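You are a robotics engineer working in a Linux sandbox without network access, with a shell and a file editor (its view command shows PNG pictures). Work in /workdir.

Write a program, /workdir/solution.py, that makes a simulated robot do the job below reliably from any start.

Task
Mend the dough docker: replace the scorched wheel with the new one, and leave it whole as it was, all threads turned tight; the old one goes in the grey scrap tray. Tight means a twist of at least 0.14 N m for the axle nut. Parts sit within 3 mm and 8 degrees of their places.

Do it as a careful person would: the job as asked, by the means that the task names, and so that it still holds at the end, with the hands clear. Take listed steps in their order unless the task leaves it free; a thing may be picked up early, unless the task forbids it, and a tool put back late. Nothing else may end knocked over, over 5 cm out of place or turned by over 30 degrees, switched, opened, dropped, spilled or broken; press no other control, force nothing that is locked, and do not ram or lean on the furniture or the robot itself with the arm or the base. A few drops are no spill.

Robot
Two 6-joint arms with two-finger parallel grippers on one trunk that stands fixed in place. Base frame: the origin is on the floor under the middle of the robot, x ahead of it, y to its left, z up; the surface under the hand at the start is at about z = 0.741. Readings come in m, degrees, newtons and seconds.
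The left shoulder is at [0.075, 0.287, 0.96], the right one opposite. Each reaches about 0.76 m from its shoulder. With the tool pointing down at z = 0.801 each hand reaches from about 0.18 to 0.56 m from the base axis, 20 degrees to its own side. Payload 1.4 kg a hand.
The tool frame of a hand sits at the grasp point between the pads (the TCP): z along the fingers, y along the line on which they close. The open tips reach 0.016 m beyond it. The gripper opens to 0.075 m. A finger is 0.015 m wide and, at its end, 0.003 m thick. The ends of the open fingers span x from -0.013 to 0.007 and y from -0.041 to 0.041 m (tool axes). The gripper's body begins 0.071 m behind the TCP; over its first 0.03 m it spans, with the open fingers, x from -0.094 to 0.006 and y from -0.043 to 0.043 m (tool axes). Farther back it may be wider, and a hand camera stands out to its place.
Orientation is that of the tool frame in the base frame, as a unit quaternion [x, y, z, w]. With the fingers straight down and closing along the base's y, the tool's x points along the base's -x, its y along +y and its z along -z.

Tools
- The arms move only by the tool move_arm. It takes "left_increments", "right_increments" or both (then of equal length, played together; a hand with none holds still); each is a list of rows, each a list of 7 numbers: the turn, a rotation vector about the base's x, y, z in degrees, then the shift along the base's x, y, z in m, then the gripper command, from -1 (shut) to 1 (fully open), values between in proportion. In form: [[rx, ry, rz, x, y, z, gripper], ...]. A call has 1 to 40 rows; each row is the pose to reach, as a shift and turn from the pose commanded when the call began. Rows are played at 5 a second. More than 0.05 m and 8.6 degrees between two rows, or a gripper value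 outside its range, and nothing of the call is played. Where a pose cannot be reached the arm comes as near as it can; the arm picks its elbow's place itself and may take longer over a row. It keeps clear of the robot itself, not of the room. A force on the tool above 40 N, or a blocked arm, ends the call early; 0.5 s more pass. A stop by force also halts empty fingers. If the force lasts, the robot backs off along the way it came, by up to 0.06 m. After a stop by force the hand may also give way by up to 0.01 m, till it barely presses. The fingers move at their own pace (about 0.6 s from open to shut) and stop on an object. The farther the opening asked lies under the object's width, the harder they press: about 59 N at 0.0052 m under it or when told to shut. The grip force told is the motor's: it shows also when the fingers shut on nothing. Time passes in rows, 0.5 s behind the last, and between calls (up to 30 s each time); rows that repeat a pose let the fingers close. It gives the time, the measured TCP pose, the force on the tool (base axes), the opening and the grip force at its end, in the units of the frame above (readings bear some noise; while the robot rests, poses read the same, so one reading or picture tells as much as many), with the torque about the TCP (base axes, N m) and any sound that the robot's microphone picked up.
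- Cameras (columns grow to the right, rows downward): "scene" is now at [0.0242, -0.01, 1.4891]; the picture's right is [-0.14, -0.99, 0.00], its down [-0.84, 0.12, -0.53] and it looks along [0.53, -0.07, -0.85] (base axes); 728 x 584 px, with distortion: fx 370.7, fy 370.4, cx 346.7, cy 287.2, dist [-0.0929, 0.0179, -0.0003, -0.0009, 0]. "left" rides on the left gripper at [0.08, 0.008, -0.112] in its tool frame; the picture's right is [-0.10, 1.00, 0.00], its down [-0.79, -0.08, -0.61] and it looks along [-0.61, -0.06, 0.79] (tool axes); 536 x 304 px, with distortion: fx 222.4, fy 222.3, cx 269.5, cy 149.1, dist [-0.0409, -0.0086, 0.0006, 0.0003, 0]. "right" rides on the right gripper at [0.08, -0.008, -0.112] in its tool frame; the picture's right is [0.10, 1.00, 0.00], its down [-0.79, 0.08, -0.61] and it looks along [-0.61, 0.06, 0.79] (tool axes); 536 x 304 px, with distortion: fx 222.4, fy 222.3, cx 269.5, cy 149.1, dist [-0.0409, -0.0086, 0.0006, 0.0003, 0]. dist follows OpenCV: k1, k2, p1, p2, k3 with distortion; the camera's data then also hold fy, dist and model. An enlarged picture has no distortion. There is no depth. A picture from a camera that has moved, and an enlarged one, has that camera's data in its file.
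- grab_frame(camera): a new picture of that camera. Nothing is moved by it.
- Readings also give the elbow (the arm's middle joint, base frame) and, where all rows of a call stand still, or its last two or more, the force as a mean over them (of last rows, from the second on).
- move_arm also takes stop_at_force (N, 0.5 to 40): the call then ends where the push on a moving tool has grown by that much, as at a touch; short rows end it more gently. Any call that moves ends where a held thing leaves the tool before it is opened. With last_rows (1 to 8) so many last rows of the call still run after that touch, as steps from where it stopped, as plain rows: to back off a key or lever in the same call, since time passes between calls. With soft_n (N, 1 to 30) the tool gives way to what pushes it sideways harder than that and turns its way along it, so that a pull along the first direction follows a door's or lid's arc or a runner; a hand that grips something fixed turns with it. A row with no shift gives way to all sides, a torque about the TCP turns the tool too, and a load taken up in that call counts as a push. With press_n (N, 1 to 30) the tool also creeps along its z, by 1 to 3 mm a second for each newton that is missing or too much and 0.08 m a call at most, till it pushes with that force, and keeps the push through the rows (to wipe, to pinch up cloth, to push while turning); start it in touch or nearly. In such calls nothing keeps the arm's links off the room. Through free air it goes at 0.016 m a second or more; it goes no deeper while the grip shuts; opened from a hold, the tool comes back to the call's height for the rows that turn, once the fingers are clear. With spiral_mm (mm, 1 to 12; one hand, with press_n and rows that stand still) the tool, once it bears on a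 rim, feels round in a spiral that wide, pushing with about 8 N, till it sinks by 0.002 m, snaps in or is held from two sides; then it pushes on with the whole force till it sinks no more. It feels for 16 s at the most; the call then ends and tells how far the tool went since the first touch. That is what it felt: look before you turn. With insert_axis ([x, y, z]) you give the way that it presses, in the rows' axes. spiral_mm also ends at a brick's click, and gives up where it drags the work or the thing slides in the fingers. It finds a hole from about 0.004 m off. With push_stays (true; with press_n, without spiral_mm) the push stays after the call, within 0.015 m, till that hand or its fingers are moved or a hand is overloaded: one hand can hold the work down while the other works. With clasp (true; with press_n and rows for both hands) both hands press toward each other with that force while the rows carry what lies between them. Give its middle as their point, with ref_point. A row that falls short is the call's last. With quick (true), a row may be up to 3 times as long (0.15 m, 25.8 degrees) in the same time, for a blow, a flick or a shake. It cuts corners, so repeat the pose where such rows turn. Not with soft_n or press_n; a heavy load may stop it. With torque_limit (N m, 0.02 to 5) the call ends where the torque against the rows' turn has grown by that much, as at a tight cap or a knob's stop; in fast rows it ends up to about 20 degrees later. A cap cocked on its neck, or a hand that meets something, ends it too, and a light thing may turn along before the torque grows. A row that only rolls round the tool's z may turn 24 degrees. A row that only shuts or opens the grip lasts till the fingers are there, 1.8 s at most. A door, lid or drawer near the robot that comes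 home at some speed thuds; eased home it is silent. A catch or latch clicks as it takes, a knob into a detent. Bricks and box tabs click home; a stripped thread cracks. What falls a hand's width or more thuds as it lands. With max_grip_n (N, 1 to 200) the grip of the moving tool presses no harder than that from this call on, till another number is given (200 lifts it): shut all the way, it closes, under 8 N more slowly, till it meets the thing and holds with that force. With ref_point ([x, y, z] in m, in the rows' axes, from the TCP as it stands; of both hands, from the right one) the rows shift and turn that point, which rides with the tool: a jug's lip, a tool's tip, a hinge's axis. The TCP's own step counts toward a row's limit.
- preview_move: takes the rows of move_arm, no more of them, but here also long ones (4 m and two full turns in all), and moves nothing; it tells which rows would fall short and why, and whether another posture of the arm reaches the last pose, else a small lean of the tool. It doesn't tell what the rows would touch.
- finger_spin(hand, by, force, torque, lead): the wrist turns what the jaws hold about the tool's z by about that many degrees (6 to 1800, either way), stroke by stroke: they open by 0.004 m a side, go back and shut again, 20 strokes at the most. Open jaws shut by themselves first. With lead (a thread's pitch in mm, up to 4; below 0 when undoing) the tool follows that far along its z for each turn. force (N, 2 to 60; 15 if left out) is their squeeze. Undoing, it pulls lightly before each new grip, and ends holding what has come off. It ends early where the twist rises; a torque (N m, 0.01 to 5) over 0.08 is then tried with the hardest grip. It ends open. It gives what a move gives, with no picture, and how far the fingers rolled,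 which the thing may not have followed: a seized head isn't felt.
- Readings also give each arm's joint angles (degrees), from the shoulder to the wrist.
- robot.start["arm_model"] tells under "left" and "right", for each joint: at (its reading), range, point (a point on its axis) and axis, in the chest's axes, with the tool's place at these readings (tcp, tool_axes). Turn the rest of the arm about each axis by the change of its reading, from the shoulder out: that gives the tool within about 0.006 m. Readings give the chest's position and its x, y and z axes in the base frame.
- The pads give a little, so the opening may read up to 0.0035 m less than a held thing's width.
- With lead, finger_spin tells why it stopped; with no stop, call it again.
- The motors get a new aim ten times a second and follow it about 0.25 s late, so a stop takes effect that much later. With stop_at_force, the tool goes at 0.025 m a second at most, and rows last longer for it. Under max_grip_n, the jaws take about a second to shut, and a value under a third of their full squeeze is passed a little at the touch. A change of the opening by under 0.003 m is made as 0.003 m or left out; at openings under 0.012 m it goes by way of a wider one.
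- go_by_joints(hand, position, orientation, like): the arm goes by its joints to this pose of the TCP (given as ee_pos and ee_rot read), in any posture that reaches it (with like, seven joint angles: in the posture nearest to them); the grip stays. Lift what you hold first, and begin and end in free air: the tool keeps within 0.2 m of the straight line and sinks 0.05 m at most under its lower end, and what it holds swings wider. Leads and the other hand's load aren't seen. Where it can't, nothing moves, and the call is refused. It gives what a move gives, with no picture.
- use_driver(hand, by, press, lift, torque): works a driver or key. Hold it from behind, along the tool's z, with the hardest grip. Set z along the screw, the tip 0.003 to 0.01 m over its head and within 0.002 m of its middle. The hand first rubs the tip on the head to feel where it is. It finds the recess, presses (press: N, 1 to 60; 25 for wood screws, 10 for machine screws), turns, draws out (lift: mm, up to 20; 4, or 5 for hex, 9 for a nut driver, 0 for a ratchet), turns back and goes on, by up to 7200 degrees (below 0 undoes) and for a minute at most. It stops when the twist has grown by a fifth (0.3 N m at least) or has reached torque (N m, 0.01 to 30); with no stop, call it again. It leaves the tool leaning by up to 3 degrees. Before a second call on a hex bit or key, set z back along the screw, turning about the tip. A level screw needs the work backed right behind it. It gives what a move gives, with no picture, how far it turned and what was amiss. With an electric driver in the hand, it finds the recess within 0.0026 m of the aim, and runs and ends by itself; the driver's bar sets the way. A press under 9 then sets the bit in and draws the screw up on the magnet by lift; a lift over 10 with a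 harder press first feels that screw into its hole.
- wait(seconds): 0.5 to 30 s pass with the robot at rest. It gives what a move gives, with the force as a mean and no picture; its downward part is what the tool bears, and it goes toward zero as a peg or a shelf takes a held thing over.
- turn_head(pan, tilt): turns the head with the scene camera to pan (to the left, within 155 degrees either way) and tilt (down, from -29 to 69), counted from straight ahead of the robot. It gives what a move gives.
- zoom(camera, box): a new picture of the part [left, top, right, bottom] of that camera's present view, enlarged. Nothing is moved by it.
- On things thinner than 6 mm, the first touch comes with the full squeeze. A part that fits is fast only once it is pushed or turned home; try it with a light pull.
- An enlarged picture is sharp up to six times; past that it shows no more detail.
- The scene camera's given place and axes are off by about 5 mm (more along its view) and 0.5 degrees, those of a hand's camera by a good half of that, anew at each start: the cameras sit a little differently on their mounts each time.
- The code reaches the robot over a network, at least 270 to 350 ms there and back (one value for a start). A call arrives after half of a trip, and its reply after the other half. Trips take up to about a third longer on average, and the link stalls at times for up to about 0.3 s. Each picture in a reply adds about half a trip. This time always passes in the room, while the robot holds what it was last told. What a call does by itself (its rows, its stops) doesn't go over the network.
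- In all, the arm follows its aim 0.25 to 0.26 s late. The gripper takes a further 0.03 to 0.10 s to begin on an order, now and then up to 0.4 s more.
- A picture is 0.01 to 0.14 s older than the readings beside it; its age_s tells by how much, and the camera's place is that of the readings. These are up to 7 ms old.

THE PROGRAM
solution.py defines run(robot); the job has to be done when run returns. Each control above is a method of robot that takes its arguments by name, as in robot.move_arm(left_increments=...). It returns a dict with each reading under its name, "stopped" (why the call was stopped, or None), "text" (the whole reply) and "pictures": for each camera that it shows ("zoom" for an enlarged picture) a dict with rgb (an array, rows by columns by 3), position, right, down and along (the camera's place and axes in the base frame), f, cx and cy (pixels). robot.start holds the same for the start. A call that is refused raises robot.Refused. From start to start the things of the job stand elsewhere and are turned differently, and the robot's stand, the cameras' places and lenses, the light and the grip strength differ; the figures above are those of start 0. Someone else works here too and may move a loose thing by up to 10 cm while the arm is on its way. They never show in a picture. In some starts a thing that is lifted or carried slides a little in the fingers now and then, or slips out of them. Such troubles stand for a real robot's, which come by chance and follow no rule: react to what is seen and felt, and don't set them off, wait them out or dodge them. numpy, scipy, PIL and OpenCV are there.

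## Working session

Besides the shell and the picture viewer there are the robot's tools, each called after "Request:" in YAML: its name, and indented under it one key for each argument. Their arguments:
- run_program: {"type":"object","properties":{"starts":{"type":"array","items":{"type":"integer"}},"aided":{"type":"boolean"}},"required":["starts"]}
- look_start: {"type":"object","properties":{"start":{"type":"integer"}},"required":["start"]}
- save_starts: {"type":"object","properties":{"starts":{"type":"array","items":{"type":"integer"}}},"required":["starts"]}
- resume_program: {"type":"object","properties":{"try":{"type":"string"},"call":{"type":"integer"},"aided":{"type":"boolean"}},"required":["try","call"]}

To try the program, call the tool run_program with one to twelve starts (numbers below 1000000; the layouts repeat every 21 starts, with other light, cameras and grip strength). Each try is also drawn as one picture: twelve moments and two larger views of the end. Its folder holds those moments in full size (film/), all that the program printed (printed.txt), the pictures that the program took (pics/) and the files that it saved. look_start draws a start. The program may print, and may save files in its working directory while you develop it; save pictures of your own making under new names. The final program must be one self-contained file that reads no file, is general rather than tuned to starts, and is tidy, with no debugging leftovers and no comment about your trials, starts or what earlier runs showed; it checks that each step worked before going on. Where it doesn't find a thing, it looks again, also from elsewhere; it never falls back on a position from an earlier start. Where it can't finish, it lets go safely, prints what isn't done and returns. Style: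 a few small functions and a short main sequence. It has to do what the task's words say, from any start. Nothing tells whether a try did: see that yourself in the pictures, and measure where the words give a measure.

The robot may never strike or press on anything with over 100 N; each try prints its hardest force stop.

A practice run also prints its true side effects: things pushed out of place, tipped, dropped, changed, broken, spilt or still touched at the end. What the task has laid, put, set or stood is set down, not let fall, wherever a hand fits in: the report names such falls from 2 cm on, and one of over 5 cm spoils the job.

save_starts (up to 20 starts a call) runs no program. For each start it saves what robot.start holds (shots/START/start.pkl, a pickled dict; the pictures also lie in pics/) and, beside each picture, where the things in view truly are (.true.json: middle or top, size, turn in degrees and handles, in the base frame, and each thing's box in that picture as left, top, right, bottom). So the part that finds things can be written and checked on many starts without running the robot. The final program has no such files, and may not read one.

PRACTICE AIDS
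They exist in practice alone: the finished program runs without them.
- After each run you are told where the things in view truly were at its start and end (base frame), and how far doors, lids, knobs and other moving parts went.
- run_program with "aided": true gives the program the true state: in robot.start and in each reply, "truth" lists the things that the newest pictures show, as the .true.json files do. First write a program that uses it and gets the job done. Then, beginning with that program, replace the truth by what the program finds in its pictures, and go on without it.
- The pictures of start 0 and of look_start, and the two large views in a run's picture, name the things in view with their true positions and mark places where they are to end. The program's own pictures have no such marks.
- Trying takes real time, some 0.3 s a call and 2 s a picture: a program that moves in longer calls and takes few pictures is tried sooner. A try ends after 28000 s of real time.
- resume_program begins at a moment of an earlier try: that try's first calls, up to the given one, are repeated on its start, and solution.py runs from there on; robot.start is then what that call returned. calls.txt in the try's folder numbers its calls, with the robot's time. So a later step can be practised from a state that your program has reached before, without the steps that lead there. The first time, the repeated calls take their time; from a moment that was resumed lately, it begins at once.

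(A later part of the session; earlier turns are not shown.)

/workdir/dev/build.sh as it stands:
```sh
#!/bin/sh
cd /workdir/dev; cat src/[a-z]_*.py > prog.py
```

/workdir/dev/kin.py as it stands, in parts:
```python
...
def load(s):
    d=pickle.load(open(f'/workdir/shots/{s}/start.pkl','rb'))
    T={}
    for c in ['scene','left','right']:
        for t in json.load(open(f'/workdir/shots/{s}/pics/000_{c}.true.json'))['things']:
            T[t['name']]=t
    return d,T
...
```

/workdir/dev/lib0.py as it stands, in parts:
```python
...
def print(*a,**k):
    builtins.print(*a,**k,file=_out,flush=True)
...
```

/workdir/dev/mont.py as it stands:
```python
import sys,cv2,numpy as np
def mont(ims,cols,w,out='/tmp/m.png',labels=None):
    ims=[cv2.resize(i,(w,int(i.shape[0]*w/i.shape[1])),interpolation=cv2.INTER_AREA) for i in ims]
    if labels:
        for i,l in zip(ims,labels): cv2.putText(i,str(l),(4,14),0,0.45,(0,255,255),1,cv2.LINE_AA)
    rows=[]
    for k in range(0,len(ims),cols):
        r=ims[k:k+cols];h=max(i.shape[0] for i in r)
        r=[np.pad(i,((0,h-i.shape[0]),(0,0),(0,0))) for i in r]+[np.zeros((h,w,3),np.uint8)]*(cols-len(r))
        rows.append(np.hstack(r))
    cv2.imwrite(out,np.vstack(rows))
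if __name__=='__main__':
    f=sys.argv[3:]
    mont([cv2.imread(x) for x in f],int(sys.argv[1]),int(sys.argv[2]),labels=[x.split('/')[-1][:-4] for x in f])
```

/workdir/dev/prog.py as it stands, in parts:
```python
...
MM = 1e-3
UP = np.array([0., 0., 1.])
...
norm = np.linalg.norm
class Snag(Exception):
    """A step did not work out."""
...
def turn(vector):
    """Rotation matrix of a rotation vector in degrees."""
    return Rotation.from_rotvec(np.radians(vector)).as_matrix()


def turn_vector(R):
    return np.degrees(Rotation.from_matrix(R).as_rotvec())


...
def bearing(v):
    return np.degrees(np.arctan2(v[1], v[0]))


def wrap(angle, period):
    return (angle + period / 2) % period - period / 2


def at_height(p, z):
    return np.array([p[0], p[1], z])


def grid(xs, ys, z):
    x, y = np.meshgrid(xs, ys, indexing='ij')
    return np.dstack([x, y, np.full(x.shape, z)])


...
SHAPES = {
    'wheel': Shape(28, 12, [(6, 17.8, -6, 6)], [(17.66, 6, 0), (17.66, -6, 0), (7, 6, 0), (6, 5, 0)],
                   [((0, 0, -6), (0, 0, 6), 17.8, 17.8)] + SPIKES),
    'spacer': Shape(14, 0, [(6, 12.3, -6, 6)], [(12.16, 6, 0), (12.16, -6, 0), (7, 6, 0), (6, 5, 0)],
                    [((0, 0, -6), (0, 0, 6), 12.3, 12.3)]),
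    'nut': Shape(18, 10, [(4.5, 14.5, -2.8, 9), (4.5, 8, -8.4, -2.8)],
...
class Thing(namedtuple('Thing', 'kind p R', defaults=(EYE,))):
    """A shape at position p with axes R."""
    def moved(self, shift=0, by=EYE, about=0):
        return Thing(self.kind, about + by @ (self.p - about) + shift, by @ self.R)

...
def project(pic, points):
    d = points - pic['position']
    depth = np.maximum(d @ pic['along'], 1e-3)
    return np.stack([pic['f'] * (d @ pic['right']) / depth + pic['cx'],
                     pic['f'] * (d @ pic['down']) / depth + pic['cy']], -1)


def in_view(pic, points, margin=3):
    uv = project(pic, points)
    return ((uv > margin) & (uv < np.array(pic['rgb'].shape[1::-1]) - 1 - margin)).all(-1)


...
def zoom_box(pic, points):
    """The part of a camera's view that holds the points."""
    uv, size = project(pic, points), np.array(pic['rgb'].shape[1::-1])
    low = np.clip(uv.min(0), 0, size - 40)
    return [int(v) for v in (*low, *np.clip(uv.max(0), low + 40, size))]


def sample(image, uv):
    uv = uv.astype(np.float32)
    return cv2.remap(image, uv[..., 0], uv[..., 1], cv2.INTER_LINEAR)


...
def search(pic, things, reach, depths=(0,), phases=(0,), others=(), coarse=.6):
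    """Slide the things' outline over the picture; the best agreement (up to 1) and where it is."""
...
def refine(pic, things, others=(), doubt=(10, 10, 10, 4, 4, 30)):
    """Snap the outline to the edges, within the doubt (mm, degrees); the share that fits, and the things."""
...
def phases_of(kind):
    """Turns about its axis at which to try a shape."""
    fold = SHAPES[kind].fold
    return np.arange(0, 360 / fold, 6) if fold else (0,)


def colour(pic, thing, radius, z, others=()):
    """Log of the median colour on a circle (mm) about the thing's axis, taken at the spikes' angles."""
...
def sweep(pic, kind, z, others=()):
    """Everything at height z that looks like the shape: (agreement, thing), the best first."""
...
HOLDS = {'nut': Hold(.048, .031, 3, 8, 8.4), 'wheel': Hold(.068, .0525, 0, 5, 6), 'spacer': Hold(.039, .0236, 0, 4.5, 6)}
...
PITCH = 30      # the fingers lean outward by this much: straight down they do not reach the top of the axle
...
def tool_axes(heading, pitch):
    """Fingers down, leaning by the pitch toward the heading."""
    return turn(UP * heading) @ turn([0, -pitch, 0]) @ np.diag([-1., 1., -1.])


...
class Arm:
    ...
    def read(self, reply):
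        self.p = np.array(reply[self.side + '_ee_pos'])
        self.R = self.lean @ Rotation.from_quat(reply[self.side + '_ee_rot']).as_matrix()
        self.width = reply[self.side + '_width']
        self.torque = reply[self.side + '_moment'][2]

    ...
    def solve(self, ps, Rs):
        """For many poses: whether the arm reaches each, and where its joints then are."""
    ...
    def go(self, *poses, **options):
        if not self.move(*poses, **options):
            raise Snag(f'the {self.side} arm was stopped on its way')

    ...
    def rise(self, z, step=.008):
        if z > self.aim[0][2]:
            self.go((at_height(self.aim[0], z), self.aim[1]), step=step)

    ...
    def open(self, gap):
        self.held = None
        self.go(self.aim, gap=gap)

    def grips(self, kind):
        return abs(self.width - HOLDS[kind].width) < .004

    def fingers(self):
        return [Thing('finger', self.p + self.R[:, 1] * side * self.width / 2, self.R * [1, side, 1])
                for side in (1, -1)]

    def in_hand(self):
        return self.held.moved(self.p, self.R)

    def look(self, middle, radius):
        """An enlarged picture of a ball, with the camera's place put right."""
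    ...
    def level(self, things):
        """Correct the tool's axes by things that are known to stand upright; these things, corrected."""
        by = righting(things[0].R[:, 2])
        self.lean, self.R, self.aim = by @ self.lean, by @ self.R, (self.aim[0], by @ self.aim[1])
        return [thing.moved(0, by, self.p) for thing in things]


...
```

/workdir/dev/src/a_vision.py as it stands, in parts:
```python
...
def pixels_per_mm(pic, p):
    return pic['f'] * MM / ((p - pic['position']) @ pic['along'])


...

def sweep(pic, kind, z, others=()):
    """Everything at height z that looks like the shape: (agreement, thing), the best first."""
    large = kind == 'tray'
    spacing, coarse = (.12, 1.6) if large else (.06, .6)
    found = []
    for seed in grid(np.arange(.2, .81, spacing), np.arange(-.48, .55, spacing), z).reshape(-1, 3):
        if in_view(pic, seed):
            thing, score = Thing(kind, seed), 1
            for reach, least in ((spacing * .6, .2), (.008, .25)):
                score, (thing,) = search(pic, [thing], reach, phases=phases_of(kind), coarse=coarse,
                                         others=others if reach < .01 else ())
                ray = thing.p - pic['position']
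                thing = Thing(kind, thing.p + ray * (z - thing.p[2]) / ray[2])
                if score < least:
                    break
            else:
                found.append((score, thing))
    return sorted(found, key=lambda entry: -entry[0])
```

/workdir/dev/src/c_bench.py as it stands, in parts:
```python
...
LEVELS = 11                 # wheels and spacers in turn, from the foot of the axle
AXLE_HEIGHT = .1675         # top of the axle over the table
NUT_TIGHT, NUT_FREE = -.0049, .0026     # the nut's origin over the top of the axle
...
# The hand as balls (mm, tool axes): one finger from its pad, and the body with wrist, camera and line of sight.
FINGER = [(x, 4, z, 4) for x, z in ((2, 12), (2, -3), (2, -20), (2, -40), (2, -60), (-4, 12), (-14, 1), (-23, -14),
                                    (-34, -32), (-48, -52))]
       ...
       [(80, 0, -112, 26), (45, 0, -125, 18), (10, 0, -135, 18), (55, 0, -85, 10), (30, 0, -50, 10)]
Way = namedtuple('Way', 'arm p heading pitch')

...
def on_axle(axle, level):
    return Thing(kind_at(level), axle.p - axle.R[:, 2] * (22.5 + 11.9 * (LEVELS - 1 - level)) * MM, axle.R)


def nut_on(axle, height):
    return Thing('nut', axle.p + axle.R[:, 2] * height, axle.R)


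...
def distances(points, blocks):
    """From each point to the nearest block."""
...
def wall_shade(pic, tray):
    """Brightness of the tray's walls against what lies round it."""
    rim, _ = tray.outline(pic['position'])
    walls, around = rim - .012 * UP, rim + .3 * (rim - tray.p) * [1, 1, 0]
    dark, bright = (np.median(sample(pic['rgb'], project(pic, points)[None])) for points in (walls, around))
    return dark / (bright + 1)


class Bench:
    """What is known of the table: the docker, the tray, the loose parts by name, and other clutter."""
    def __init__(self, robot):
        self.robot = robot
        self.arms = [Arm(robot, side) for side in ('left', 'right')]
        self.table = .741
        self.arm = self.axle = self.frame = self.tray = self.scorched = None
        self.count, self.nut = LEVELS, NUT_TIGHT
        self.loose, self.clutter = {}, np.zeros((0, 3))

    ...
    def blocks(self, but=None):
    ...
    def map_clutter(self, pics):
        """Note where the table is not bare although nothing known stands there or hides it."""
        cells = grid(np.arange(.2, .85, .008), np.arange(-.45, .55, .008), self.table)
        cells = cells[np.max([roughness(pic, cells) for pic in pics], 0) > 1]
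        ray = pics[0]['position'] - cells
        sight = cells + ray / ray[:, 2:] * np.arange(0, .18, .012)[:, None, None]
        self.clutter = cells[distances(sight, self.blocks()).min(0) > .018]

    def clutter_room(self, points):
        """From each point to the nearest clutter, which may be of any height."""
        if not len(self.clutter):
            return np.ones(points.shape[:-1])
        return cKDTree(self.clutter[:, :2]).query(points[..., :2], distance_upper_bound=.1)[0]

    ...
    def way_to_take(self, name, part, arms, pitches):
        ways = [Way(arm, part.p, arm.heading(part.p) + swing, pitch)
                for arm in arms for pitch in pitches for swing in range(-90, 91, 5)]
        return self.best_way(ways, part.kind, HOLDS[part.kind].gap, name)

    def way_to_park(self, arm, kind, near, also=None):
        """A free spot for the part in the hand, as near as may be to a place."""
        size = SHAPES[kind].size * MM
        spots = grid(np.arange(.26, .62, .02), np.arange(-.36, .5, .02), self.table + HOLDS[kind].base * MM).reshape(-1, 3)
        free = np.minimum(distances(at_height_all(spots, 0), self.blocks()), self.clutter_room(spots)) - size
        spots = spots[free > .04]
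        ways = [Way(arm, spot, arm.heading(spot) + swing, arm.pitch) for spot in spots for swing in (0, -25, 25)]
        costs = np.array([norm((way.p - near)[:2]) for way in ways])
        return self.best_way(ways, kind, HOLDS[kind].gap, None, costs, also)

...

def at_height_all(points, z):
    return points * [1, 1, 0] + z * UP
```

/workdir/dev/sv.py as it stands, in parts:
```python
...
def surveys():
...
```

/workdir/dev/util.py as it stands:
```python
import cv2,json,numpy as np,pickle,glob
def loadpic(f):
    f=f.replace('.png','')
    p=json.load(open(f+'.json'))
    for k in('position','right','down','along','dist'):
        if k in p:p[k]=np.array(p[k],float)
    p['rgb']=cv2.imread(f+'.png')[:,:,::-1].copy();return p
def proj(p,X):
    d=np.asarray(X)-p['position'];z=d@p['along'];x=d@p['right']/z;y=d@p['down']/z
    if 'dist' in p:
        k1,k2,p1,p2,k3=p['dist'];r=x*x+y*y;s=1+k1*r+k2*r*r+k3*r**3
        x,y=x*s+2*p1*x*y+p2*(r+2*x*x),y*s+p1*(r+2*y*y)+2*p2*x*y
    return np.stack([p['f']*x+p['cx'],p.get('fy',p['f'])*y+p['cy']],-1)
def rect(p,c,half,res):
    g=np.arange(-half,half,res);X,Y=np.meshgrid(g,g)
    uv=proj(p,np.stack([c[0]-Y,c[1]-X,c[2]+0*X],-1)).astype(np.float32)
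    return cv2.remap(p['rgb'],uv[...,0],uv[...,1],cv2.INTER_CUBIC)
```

```bash
cd /workdir/dev/src; python3 - <<'E'
s=open('c_bench.py').read()
a=s.index('FINGER = [');b=s.index('Way = ')
s=s[:a]+'''FINGER = [(x, 3, z, 4) for x, z in ((2, 12), (2, -3), (2, -20), (2, -40), (-4, 12), (-14, 1), (-23, -14), (-34, -32))] + \\
         [(-12, 8, -22, 6), (-18, 13, -45, 9), (-50, 6, -50, 8)] + [(x, 14, -66, 12) for x in (-84, -58, -32, -6)]
BODY = [(x, y, -82, 12) for x in (-84, -58, -32, -6) for y in (-33, 0, 33)] + \\
       [(-44, 0, z, 32) for z in (-115, -150, -185)] + \\
       [(-100, 0, -195, 38), (84, 0, -115, 26), (45, 0, -128, 12), (55, 0, -85, 10), (30, 0, -50, 10)]
'''+s[b:]
s=s.replace('''        free = np.minimum(distances(at_height_all(spots, 0), self.blocks()), self.clutter_room(spots)) - size
''','''        free = np.minimum(distances(spots, self.blocks()), self.clutter_room(spots)) - size
''')
s=s[:s.index('\n\ndef at_height_all')]
open('c_bench.py','w').write(s)
E
cat > d_find.py <<'E'


# ---------------------------------------------------------------- finding things

def step_aside(bench, arm):
    """Take an arm out of the other's way and out of the scene camera's view."""
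    side = 1 if arm.side == 'left' else -1
    p = np.array([.27, .48 * side, 1.])
    if norm(arm.aim[0] - p) > .02:
        arm.rise(bench.cruise, step=.015)
        arm.go((p, tool_axes(40 * side, 10)), step=.04)


def travel(bench, arm, pose, gap=None):
    """Go to a pose: up, across above everything, and straight down."""
    for other in bench.arms:
        if other is not arm:
            step_aside(bench, other)
    p, R = pose
    if norm((p - arm.aim[0])[:2]) > .02 or norm(turn_vector(R @ arm.aim[1].T)) > 8:
        arm.rise(bench.cruise, step=.015)
        arm.go((at_height(p, max(p[2], bench.cruise)), R), gap=gap)
    arm.go(pose, gap=gap, step=.015)


def calibrate(arm):
    p, R = arm.aim
    for swing in (0, 30, -30):
        arm.go((p, turn(UP * swing) @ R))
        arm.calibrate()
        if arm.mount is not None:
            return
    raise Snag(f'the {arm.side} hand camera does not show its fingers')


def scene_zoom(bench, points):
    return bench.robot.zoom(camera='scene', box=zoom_box(bench.view, points))['pictures']['zoom']


def scene_close_up(bench, p, radius):
    return scene_zoom(bench, p + radius * (bench.view['right'] + bench.view['down']) * [[1], [-1]])


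def overview(bench):
    """Enlarged scene pictures that cover the table, with both arms out of the way."""
    for arm in bench.arms:
        step_aside(bench, arm)
    if bench.view is None:
        bench.robot.turn_head(pan=0, tilt=58)
        bench.view = bench.robot.grab_frame(camera='scene')['pictures']['scene']
    return [scene_zoom(bench, grid((.2, .8), ys, bench.table).reshape(-1, 3)) for ys in ((-.02, .52), (-.44, .14))]


def side_views(bench):
    """Hand camera pictures from both sides of the docker, which show what it hides from the scene camera."""
    for swing in (-45, 45, 0):
        for arm in bench.arms:
            heading = arm.heading(bench.axle.p) + swing
            pose = bench.axle.p + turn(UP * heading) @ [-.03, 0, .06], tool_axes(heading, 15)
            if not arm.held and arm.solve(*(np.array([v]) for v in pose))[0][0]:
                travel(bench, arm, pose)
                yield arm.look(arm.p + turn(UP * heading) @ [.1, 0, -.2], .13)


def look_for(bench, kind, z, test, pics=None):
    """The places where the scene camera, or failing that a hand camera, shows a thing that passes the test."""
    docker = [] if bench.axle is None else bench.stack()
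    scene = pics or overview(bench)
    found = sorted(((score, pic, thing) for pic in scene for score, thing in sweep(pic, kind, z, docker)
                    if test(pic, thing)), key=lambda entry: -entry[0])
    seen = []
    for _, _, thing in found:
        if len(seen) < 4 and all(norm(thing.p - p) > .02 for p in seen):
            seen.append(thing.p)
            yield scene_close_up(bench, thing.p, .1 if kind != 'wheel' else .07), thing
    for pic in side_views(bench) if docker else ():
        for _, thing in sweep(pic, kind, z, docker)[:3]:
            if test(pic, thing):
                yield pic, thing


def find_docker(bench, pics):
    """The axle, the way the frame points and the level of the scorched wheel."""
    for pic, nut in look_for(bench, 'nut', bench.table + AXLE_HEIGHT + NUT_TIGHT, lambda *_: True, pics):
        bench.axle = Thing('axle', nut.p - NUT_TIGHT * UP)
        score, stack = search(pic, bench.stack()[1:7], .008, np.arange(-20, 21, 10) * MM, phases_of('wheel'))
        if score > .3:
            break
    else:
        raise Snag('the docker was not found')
    _, stack = refine(pic, stack, bench.stack()[:1], doubt=(10, 10, 8, .3, .3, 30))
    bench.axle = axle_of(stack[0], LEVELS - 1)
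    bench.table = bench.axle.p[2] - AXLE_HEIGHT
    tones = {level: colour(pic, on_axle(bench.axle, level), 22, 5.4, bench.stack()) for level in range(0, LEVELS, 2)}
    bench.scorched = max(tones, key=lambda level: np.nan_to_num(tones[level][0] - 2 * tones[level][2], nan=-99))
    jig = Thing('jig', at_height(bench.axle.p, bench.table))
    _, (jig,) = max((search(tile, [jig], .004, phases=np.arange(0, 360, 2), coarse=2) for tile in pics),
                    key=lambda entry: entry[0])
    bench.frame = bearing(jig.R[:, 0])


def find_tray(bench, pics=None):
    for pic, tray in look_for(bench, 'tray', bench.table, lambda pic, tray: wall_shade(pic, tray) < .7, pics):
        score, things = search(pic, [tray], .01, phases=phases_of('tray'), coarse=1.6)
        fit, (tray,) = refine(pic, things, doubt=(10, 10, 2, .1, .1, 10))
        if score > .5 and fit > .4:
            bench.tray = tray
            return
    raise Snag('the scrap tray was not found')


def looks_like(pic, part, name):
    """Whether the colour of a part's face, against the table round it, suits the part."""
    face = colour(pic, part, *{'nut': (10, 9), 'wheel': (12, 6), 'spacer': (9.5, 6)}[part.kind])
    red, green, blue = face - colour(pic, part, SHAPES[part.kind].size + 14, -6)
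    if part.kind == 'spacer':
        return red - green > .4
    if part.kind == 'nut':
        return green < -.1 and red - green < .4
    return (red - blue > .35) == (name == SCRAP)


def find_part(bench, name, kind, pics=None):
    """Look all over the table for a part that is not where it was, or has not been seen yet."""
    bench.loose.pop(name, None)

    def plausible(pic, part):
        return looks_like(pic, part, name) and distances(part.p, bench.blocks()) > SHAPES[kind].size * MM / 2

    for pic, part in look_for(bench, kind, bench.table + HOLDS[kind].base * MM, plausible, pics):
        score, things = search(pic, [part], .008, (-.01, 0, .01), phases_of(kind), bench.stack())
        fit, (part,) = refine(pic, things, bench.stack(), doubt=(10, 10, 3, .5, .5, 30))
        if score > .4 and fit > .45 and looks_like(pic, part, name):
            bench.loose[name] = part
            return
    raise Snag(f'the {name} was not found')


def survey(bench):
    for arm in bench.arms:
        calibrate(arm)
    pics = overview(bench)
    find_docker(bench, pics)
    find_tray(bench, pics)
    find_part(bench, NEW, 'wheel', pics)
    bench.map_clutter(pics)
    way = bench.way_to_take('stack', bench.stack()[0], bench.arms, [PITCH])
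    if not way:
        raise Snag('the nut is out of reach')
    bench.arm = way.arm


def see(arm, things, reach, radius, others=(), phases=(0,), middle=None, doubt=(10, 10, 10, 4, 4, 30)):
    """Fit things, which lie within the reach of where they are thought to be, in a new hand camera picture."""
    pic = arm.look(things[0].p if middle is None else middle, radius)
    others = [*others, *arm.fingers()]
    score, things = search(pic, things, reach, np.linspace(-reach, reach, 2 * int(reach / .006) + 3), phases, others)
    fit, things = refine(pic, things, others, doubt)
    return pic, things if score > .28 and fit > .42 else None


def see_axle(bench, arm, reach=.008, phases=(0,)):
    """Measure where the axle stands; the picture, or None if the stack is not as it should be."""
    parts = [on_axle(bench.axle, level) for level in range(bench.count - 1, max(bench.count - 5, -1), -1)]
    tip, others = ([bench.axle], []) if bench.nut is None else ([], bench.stack()[:1])
    length = bench.axle.p - parts[0].p
    pic, things = see(arm, parts + tip, reach, .018 + reach + norm(length) / 2, others + held_by(arm), phases,
                      parts[0].p + length * .4)
    if things:
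        bench.axle = axle_of(arm.level(things)[0], bench.count - 1)
        arm.table = bench.table = bench.axle.p[2] - AXLE_HEIGHT
    return things and (pic, things)


def held_by(arm):
    return [arm.in_hand()] if arm.held else []


def see_held(arm):
    """Measure how the part sits in the fingers; whether it is still there."""
    if arm.held and arm.grips(arm.held.kind):
        _, things = see(arm, [arm.in_hand()], .008, .026, phases=phases_of(arm.held.kind), doubt=(5, 5, 5, 10, 10, 30))
        if things:
            arm.held = things[0].moved(-arm.p).moved(0, arm.R.T)
        return True
    return False
E
python3 - <<'E'
s=open('/workdir/dev/src/c_bench.py').read()
s=s.replace('''def nut_on(axle''','''def axle_of(part, level):
    return Thing('axle', 2 * part.p - on_axle(part, level).p, part.R)


def nut_on(axle''')
s=s.replace("self.arm = self.axle = self.frame = self.tray = self.scorched = None","self.arm = self.view = self.axle = self.frame = self.tray = self.scorched = None")
s=s.replace("Way = namedtuple(","NEW, SCRAP, NUT = 'new wheel', 'scorched wheel', 'axle nut'\nWay = namedtuple(")
open('/workdir/dev/src/c_bench.py','w').write(s)
E
cd ..; ./build.sh; cat > t8.py <<'E'
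import sys,time,pickle
import prog
from prog import *
from sv import surveys
from mont import mont
np.set_printoptions(precision=2,suppress=True,linewidth=200)
S=surveys()
class Fake:
    def __init__(s,n): s.start=pickle.load(open(f'/workdir/shots/{n}/start.pkl','rb'))
    def preview_move(s,**k): return dict(text='ok')
def close(bench,p,r):
    pic=max(V['pics'],key=lambda q:min(*project(q,p),*(np.array(q['rgb'].shape[1::-1])-project(q,p))));return pic
prog.scene_close_up=close
prog.side_views=lambda b:()
ims=[];out={}
for n,V in S.items():
    if len(sys.argv)>1 and str(n) not in sys.argv[1:]:continue
    B=Bench(Fake(n));T=V['T'];pics=V['pics'];t=time.time()
    find_docker(B,pics);pic=close(B,B.axle.p-[0,0,.08],0)
    tones=np.array([colour(pic,on_axle(B.axle,l),22,5.4,B.stack()) for l in range(0,11,2)])
    print(n,'axle',(B.axle.p-T['axle nut']['centre'])*1e3,'table %.1f'%((B.table-T['new wheel']['foot_top_z'][0])*1e3),'frame %.0f'%wrap(B.frame-T['docker frame']['yaw'],360),'sc',B.scorched,tones[:,0]-2*tones[:,2],end=' ')
    try:find_tray(B,pics);print('tray',(B.tray.p-T['grey scrap tray']['top'])[:2]*1e3,'%.0f'%wrap(bearing(B.tray.R[:,0])-T['grey scrap tray']['yaw'],180),end=' ')
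    except Snag as e:print(e,end=' ')
    try:find_part(B,NEW,'wheel',pics);print('wheel',(B.loose[NEW].p-T['new wheel']['centre'])*1e3,end=' ')
    except Snag as e:print(e,end=' ');B.loose[NEW]=Thing('wheel',np.array(T['new wheel']['centre']))
    B.map_clutter(pics);print('%.0fs'%(time.time()-t),flush=True)
    X=grid(np.arange(.85,.15,-.002),np.arange(.6,-.5,-.002),B.table);im=np.zeros(X.shape,np.uint8)
    for p in pics:
        ok=in_view(p,X);im[ok]=sample(p['rgb'],project(p,X))[ok]
    im=im[:,:,::-1].copy();im[distances(X,B.blocks())==0]//=2
    for c in B.clutter:cv2.circle(im,(int((.6-c[1])/.002),int((.85-c[0])/.002)),1,(0,255,0),-1)
    ims.append(im);out[n]={k:v for k,v in B.__dict__.items() if k not in('robot','arms')}
pickle.dump(out,open('benches.pkl','wb'))
mont(ims,5,400,labels=list(out))
E
rm -f /tmp/m.png; python3 t8.py
```

```text
0 axle [ 9.5  -6.1   7.22] table 3.7 frame 0 sc 6 [-4.76 -4.7  -4.87 -3.19 -4.96 -5.21] tray [-240.87  349.28] 6 wheel [15.02 -3.3  -5.13] 25s
2 axle [ 7.68 -3.08  5.58] table 3.1 frame 0 sc 6 [-4.55 -4.39 -4.58 -2.8  -4.7  -5.02] tray [-338.63  123.55] -8 wheel [11.6  -1.36 -5.49] 24s
3 axle [-7.1  -5.72  3.38] table 0.9 frame 0 sc 6 [-4.48 -4.59 -4.55 -2.4  -4.81 -5.14] the scrap tray was not found wheel [-2.3  -5.   -8.51] 24s
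4 axle [6.1  2.33 7.51] table 4.0 frame 0 sc 6 [-4.16 -4.24 -4.26 -2.11 -4.39 -4.77] tray [-270.4   648.73] -28 wheel [11.76  7.57 -4.26] 24s
5 axle [-3.26 -1.64 -6.69] table -11.2 frame -1 sc 6 [-4.34 -4.57 -4.41 -2.66 -4.64 -4.86] tray [-3.58  0.66] -0 wheel [  2.54   0.92 -19.32] 24s
6 axle [1.35 5.11 8.95] table 5.5 frame 0 sc 6 [-4.23 -4.24 -4.38 -2.77 -4.56 -4.87] tray [318.98 750.75] 12 wheel [ 5.72  6.84 -3.86] 24s
7 axle [-2.69 -0.97 11.1 ] table 5.6 frame -1 sc 6 [-4.28 -4.26 -4.39 -2.54 -4.53 -4.91] tray [-3.71  2.29] -0 wheel [ 3.    1.36 -3.27] 25s
8 axle [-0.82 -4.41 12.02] table 7.5 frame 0 sc 6 [-4.85 -4.82 -4.8  -3.02 -4.93 -5.29] tray [-1.93 -3.18] 1 wheel [ 4.92 -2.53 -2.13] 28s
9 axle [-8.08 -1.63  6.01] table 3.5 frame -2 sc 6 [-4.52 -4.58 -4.72 -3.14 -4.58 -4.98] tray [-26.87   9.77] -0 wheel [ 0.24  1.63 -5.75] 25s
10 axle [ 6.41  3.7  -2.43] table -5.9 frame 0 sc 6 [-4.44 -4.51 -4.49 -1.82 -4.65 -5.02] tray [-484.16  244.45] -17 wheel [ 9.34  4.79 -5.01] 25s
11 axle [-6.83 -4.59  3.51] table 0.0 frame 0 sc 6 [-4.05 -4.23 -4.3  -2.39 -4.35 -4.72] the scrap tray was not found wheel [ -0.08  -0.11 -10.05] 25s
14 axle [ 4.58 -7.53 10.86] table 7.4 frame -1 sc 6 [-4.48 -4.48 -4.52 -2.7  -4.74 -4.98] tray [-221.95  308.1 ] -3 wheel [10.97 -7.68 -1.71] 25s
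15 axle [1.05 2.06 5.41] table 0.9 frame 1 sc 6 [-4.17 -4.27 -4.33 -2.06 -4.51 -4.84] tray [-326.   -288.07] -4 wheel [ 5.35  7.92 -7.98] 23s
16 axle [ 1.83 13.99  4.27] table -0.2 frame -1 sc 6 [-4.59 -4.79 -4.76 -3.   -4.81 -5.13] the scrap tray was not found wheel [ 7.47 19.24 -8.8 ] 23s
17 axle [-8.   -4.01  9.88] table 6.4 frame 0 sc 6 [-4.44 -4.47 -4.61 -2.73 -4.57 -4.98] tray [-556.67  -64.06] 3 wheel [-2.03  0.37 -2.58] 22s
18 axle [-0.45 -1.39  8.73] table 4.2 frame 0 sc 6 [-4.42 -4.47 -4.41 -2.18 -4.56 -4.84] the scrap tray was not found wheel [ 6.71  0.94 -4.08] 23s
19 axle [ 0.13 -2.49 10.88] table 6.4 frame -2 sc 6 [-4.25 -4.44 -4.46 -2.58 -4.64 -4.92] the scrap tray was not found wheel [ 3.08  2.31 -2.69] 23s
```

```bash
cd /workdir/dev; python3 - <<'E'
s=open('src/a_vision.py').read()
a=s.index('def sweep(')
s=s[:a]+'''def sweep(pic, kind, z, others=()):
    """Everything at height z that looks like the shape: (agreement, thing), the best first."""
    spacing, coarse = (.09, 2.5) if kind == 'tray' else (.06, .6)
    found = []
    for seed in grid(np.arange(.2, .81, spacing), np.arange(-.48, .55, spacing), z).reshape(-1, 3):
        thing = Thing(kind, seed)
        for reach, least, cover in ((spacing * .6, .2, ()), (.008, .25, others)):
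            if not in_view(pic, thing.p, SHAPES[kind].size * pixels_per_mm(pic, thing.p) / 2):
                break
            score, (thing,) = search(pic, [thing], reach, phases=phases_of(kind), others=cover, coarse=coarse)
            ray = thing.p - pic['position']
            thing = thing.moved(ray * (z - thing.p[2]) / ray[2])
            if score < least:
                break
        else:
            found.append((score, thing))
    return sorted(found, key=lambda entry: -entry[0])
'''
s=s.replace("return pic['f'] * MM / ((p - pic['position']) @ pic['along'])","return pic['f'] * MM / max(.01, (p - pic['position']) @ pic['along'])")
open('src/a_vision.py','w').write(s)
s=open('src/d_find.py').read()
s=s.replace("doubt=(10, 10, 3, .5, .5, 30))","doubt=(10, 10, .3, .5, .5, 30))").replace("doubt=(10, 10, 2, .1, .1, 10)","doubt=(10, 10, .3, .1, .1, 10)")
s=s.replace("search(pic, [part], .008, (-.01, 0, .01), phases_of(kind), bench.stack())","search(pic, [part], .008, phases=phases_of(kind), others=bench.stack())")
s=s.replace("        if score > .5 and fit > .4:\n","        print('T%.2f %.2f %.2f' % (score, fit, wall_shade(pic, tray)), end=' ')#DBG\n        if score > .5 and fit > .4:\n")
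s=s.replace("        if score > .4 and fit > .45 and","        print('W%.2f %.2f' % (score, fit), end=' ')#DBG\n        if score > .4 and fit > .45 and")
open('src/d_find.py','w').write(s)
E
./build.sh; sed -i "s/'sc',B.scorched,tones\[:,0\]-2\*tones\[:,2\],/'sc',B.scorched,/" t8.py; rm -f /tmp/m.png; python3 t8.py
```

```text
0 axle [ 9.5  -6.1   7.22] table 3.7 frame 0 sc 6 T0.93 0.54 0.26 tray [ 7.49 -2.67] -0 W0.65 0.74 wheel [ 9.54 -5.91  3.71] 24s
2 axle [ 7.68 -3.08  5.58] table 3.1 frame 0 sc 6 T0.88 0.69 0.34 tray [ 6.34 -6.18] 0 W0.59 0.72 wheel [ 6.54 -5.47  3.07] 22s
3 axle [-7.1  -5.72  3.38] table 0.9 frame 0 sc 6 T0.94 0.50 0.29 tray [-6.84 -3.66] 2 W0.63 0.71 wheel [-6.51 -7.73  0.87] 20s
4 axle [6.1  2.33 7.51] table 4.0 frame 0 sc 6 T0.91 0.47 0.27 tray [4.16 2.79] 3 W0.69 0.72 wheel [6.96 3.96 4.  ] 23s
5 axle [-3.26 -1.64 -6.69] table -11.2 frame -1 sc 6 T0.90 0.57 0.23 tray [-5.17  1.47] -0 W0.59 0.63 wheel [ -3.94  -0.41 -11.2 ] 22s
6 axle [1.35 5.11 8.95] table 5.5 frame 0 sc 6 T0.93 0.41 0.24 tray [-0.45  5.86] -0 W0.56 0.72 wheel [0.91 3.87 5.44] 20s
7 axle [-2.69 -0.97 11.1 ] table 5.6 frame -1 sc 6 T0.90 0.52 0.30 tray [-4.93  1.73] -1 W0.51 0.68 wheel [-3.38  0.26  5.59] 22s
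8 axle [-0.82 -4.41 12.02] table 7.5 frame 0 sc 6 T0.92 0.53 0.65 tray [-24.45  -2.34] 1 W0.55 0.71 wheel [ 0.58 -3.73  7.51] 22s
9 axle [-8.08 -1.63  6.01] table 3.5 frame -2 sc 6 T0.90 0.57 0.22 tray [-10.59   5.4 ] -0 W0.61 0.72 wheel [-5.36 -3.06  3.49] 20s
10 axle [ 6.41  3.7  -2.43] table -5.9 frame 0 sc 6 T0.92 0.62 0.23 tray [9.8  6.81] 0 the new wheel was not found 22s
11 axle [-6.83 -4.59  3.51] table 0.0 frame 0 sc 6 T0.89 0.48 0.28 tray [-8.49 -1.12] -1 W0.63 0.71 wheel [-4.8  -4.93 -0.47] 23s
14 axle [ 4.58 -7.53 10.86] table 7.4 frame -1 sc 6 T0.87 0.27 0.66 T0.48 0.29 0.83 the scrap tray was not found W0.59 0.66 wheel [ 5.7  -8.49  7.34] 21s
15 axle [1.05 2.06 5.41] table 0.9 frame 1 sc 6 T0.91 0.45 0.71 tray [-18.63  -0.39] -0 W0.61 0.66 wheel [0.07 2.54 0.89] 24s
16 axle [ 1.83 13.99  4.27] table -0.2 frame -1 sc 6 T0.90 0.43 0.22 tray [ 1.93 14.24] -1 W0.63 0.75 wheel [ 1.37 15.6  -0.24] 20s
17 axle [-8.   -4.01  9.88] table 6.4 frame 0 sc 6 T0.83 0.37 0.44 the scrap tray was not found W0.59 0.69 wheel [-7.03 -5.    6.37] 22s
18 axle [-0.51 -1.33  8.82] table 4.3 frame 0 sc 6 T0.89 0.44 0.31 tray [ 0.73 -0.7 ] -2 W0.56 0.70 wheel [ 0.44 -2.25  4.31] 23s
19 axle [ 0.13 -2.49 10.88] table 6.4 frame -2 sc 6 T0.92 0.47 0.31 tray [-3.41  0.23] 1 W0.67 0.69 wheel [ 0.12 -1.01  6.36] 20s
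```

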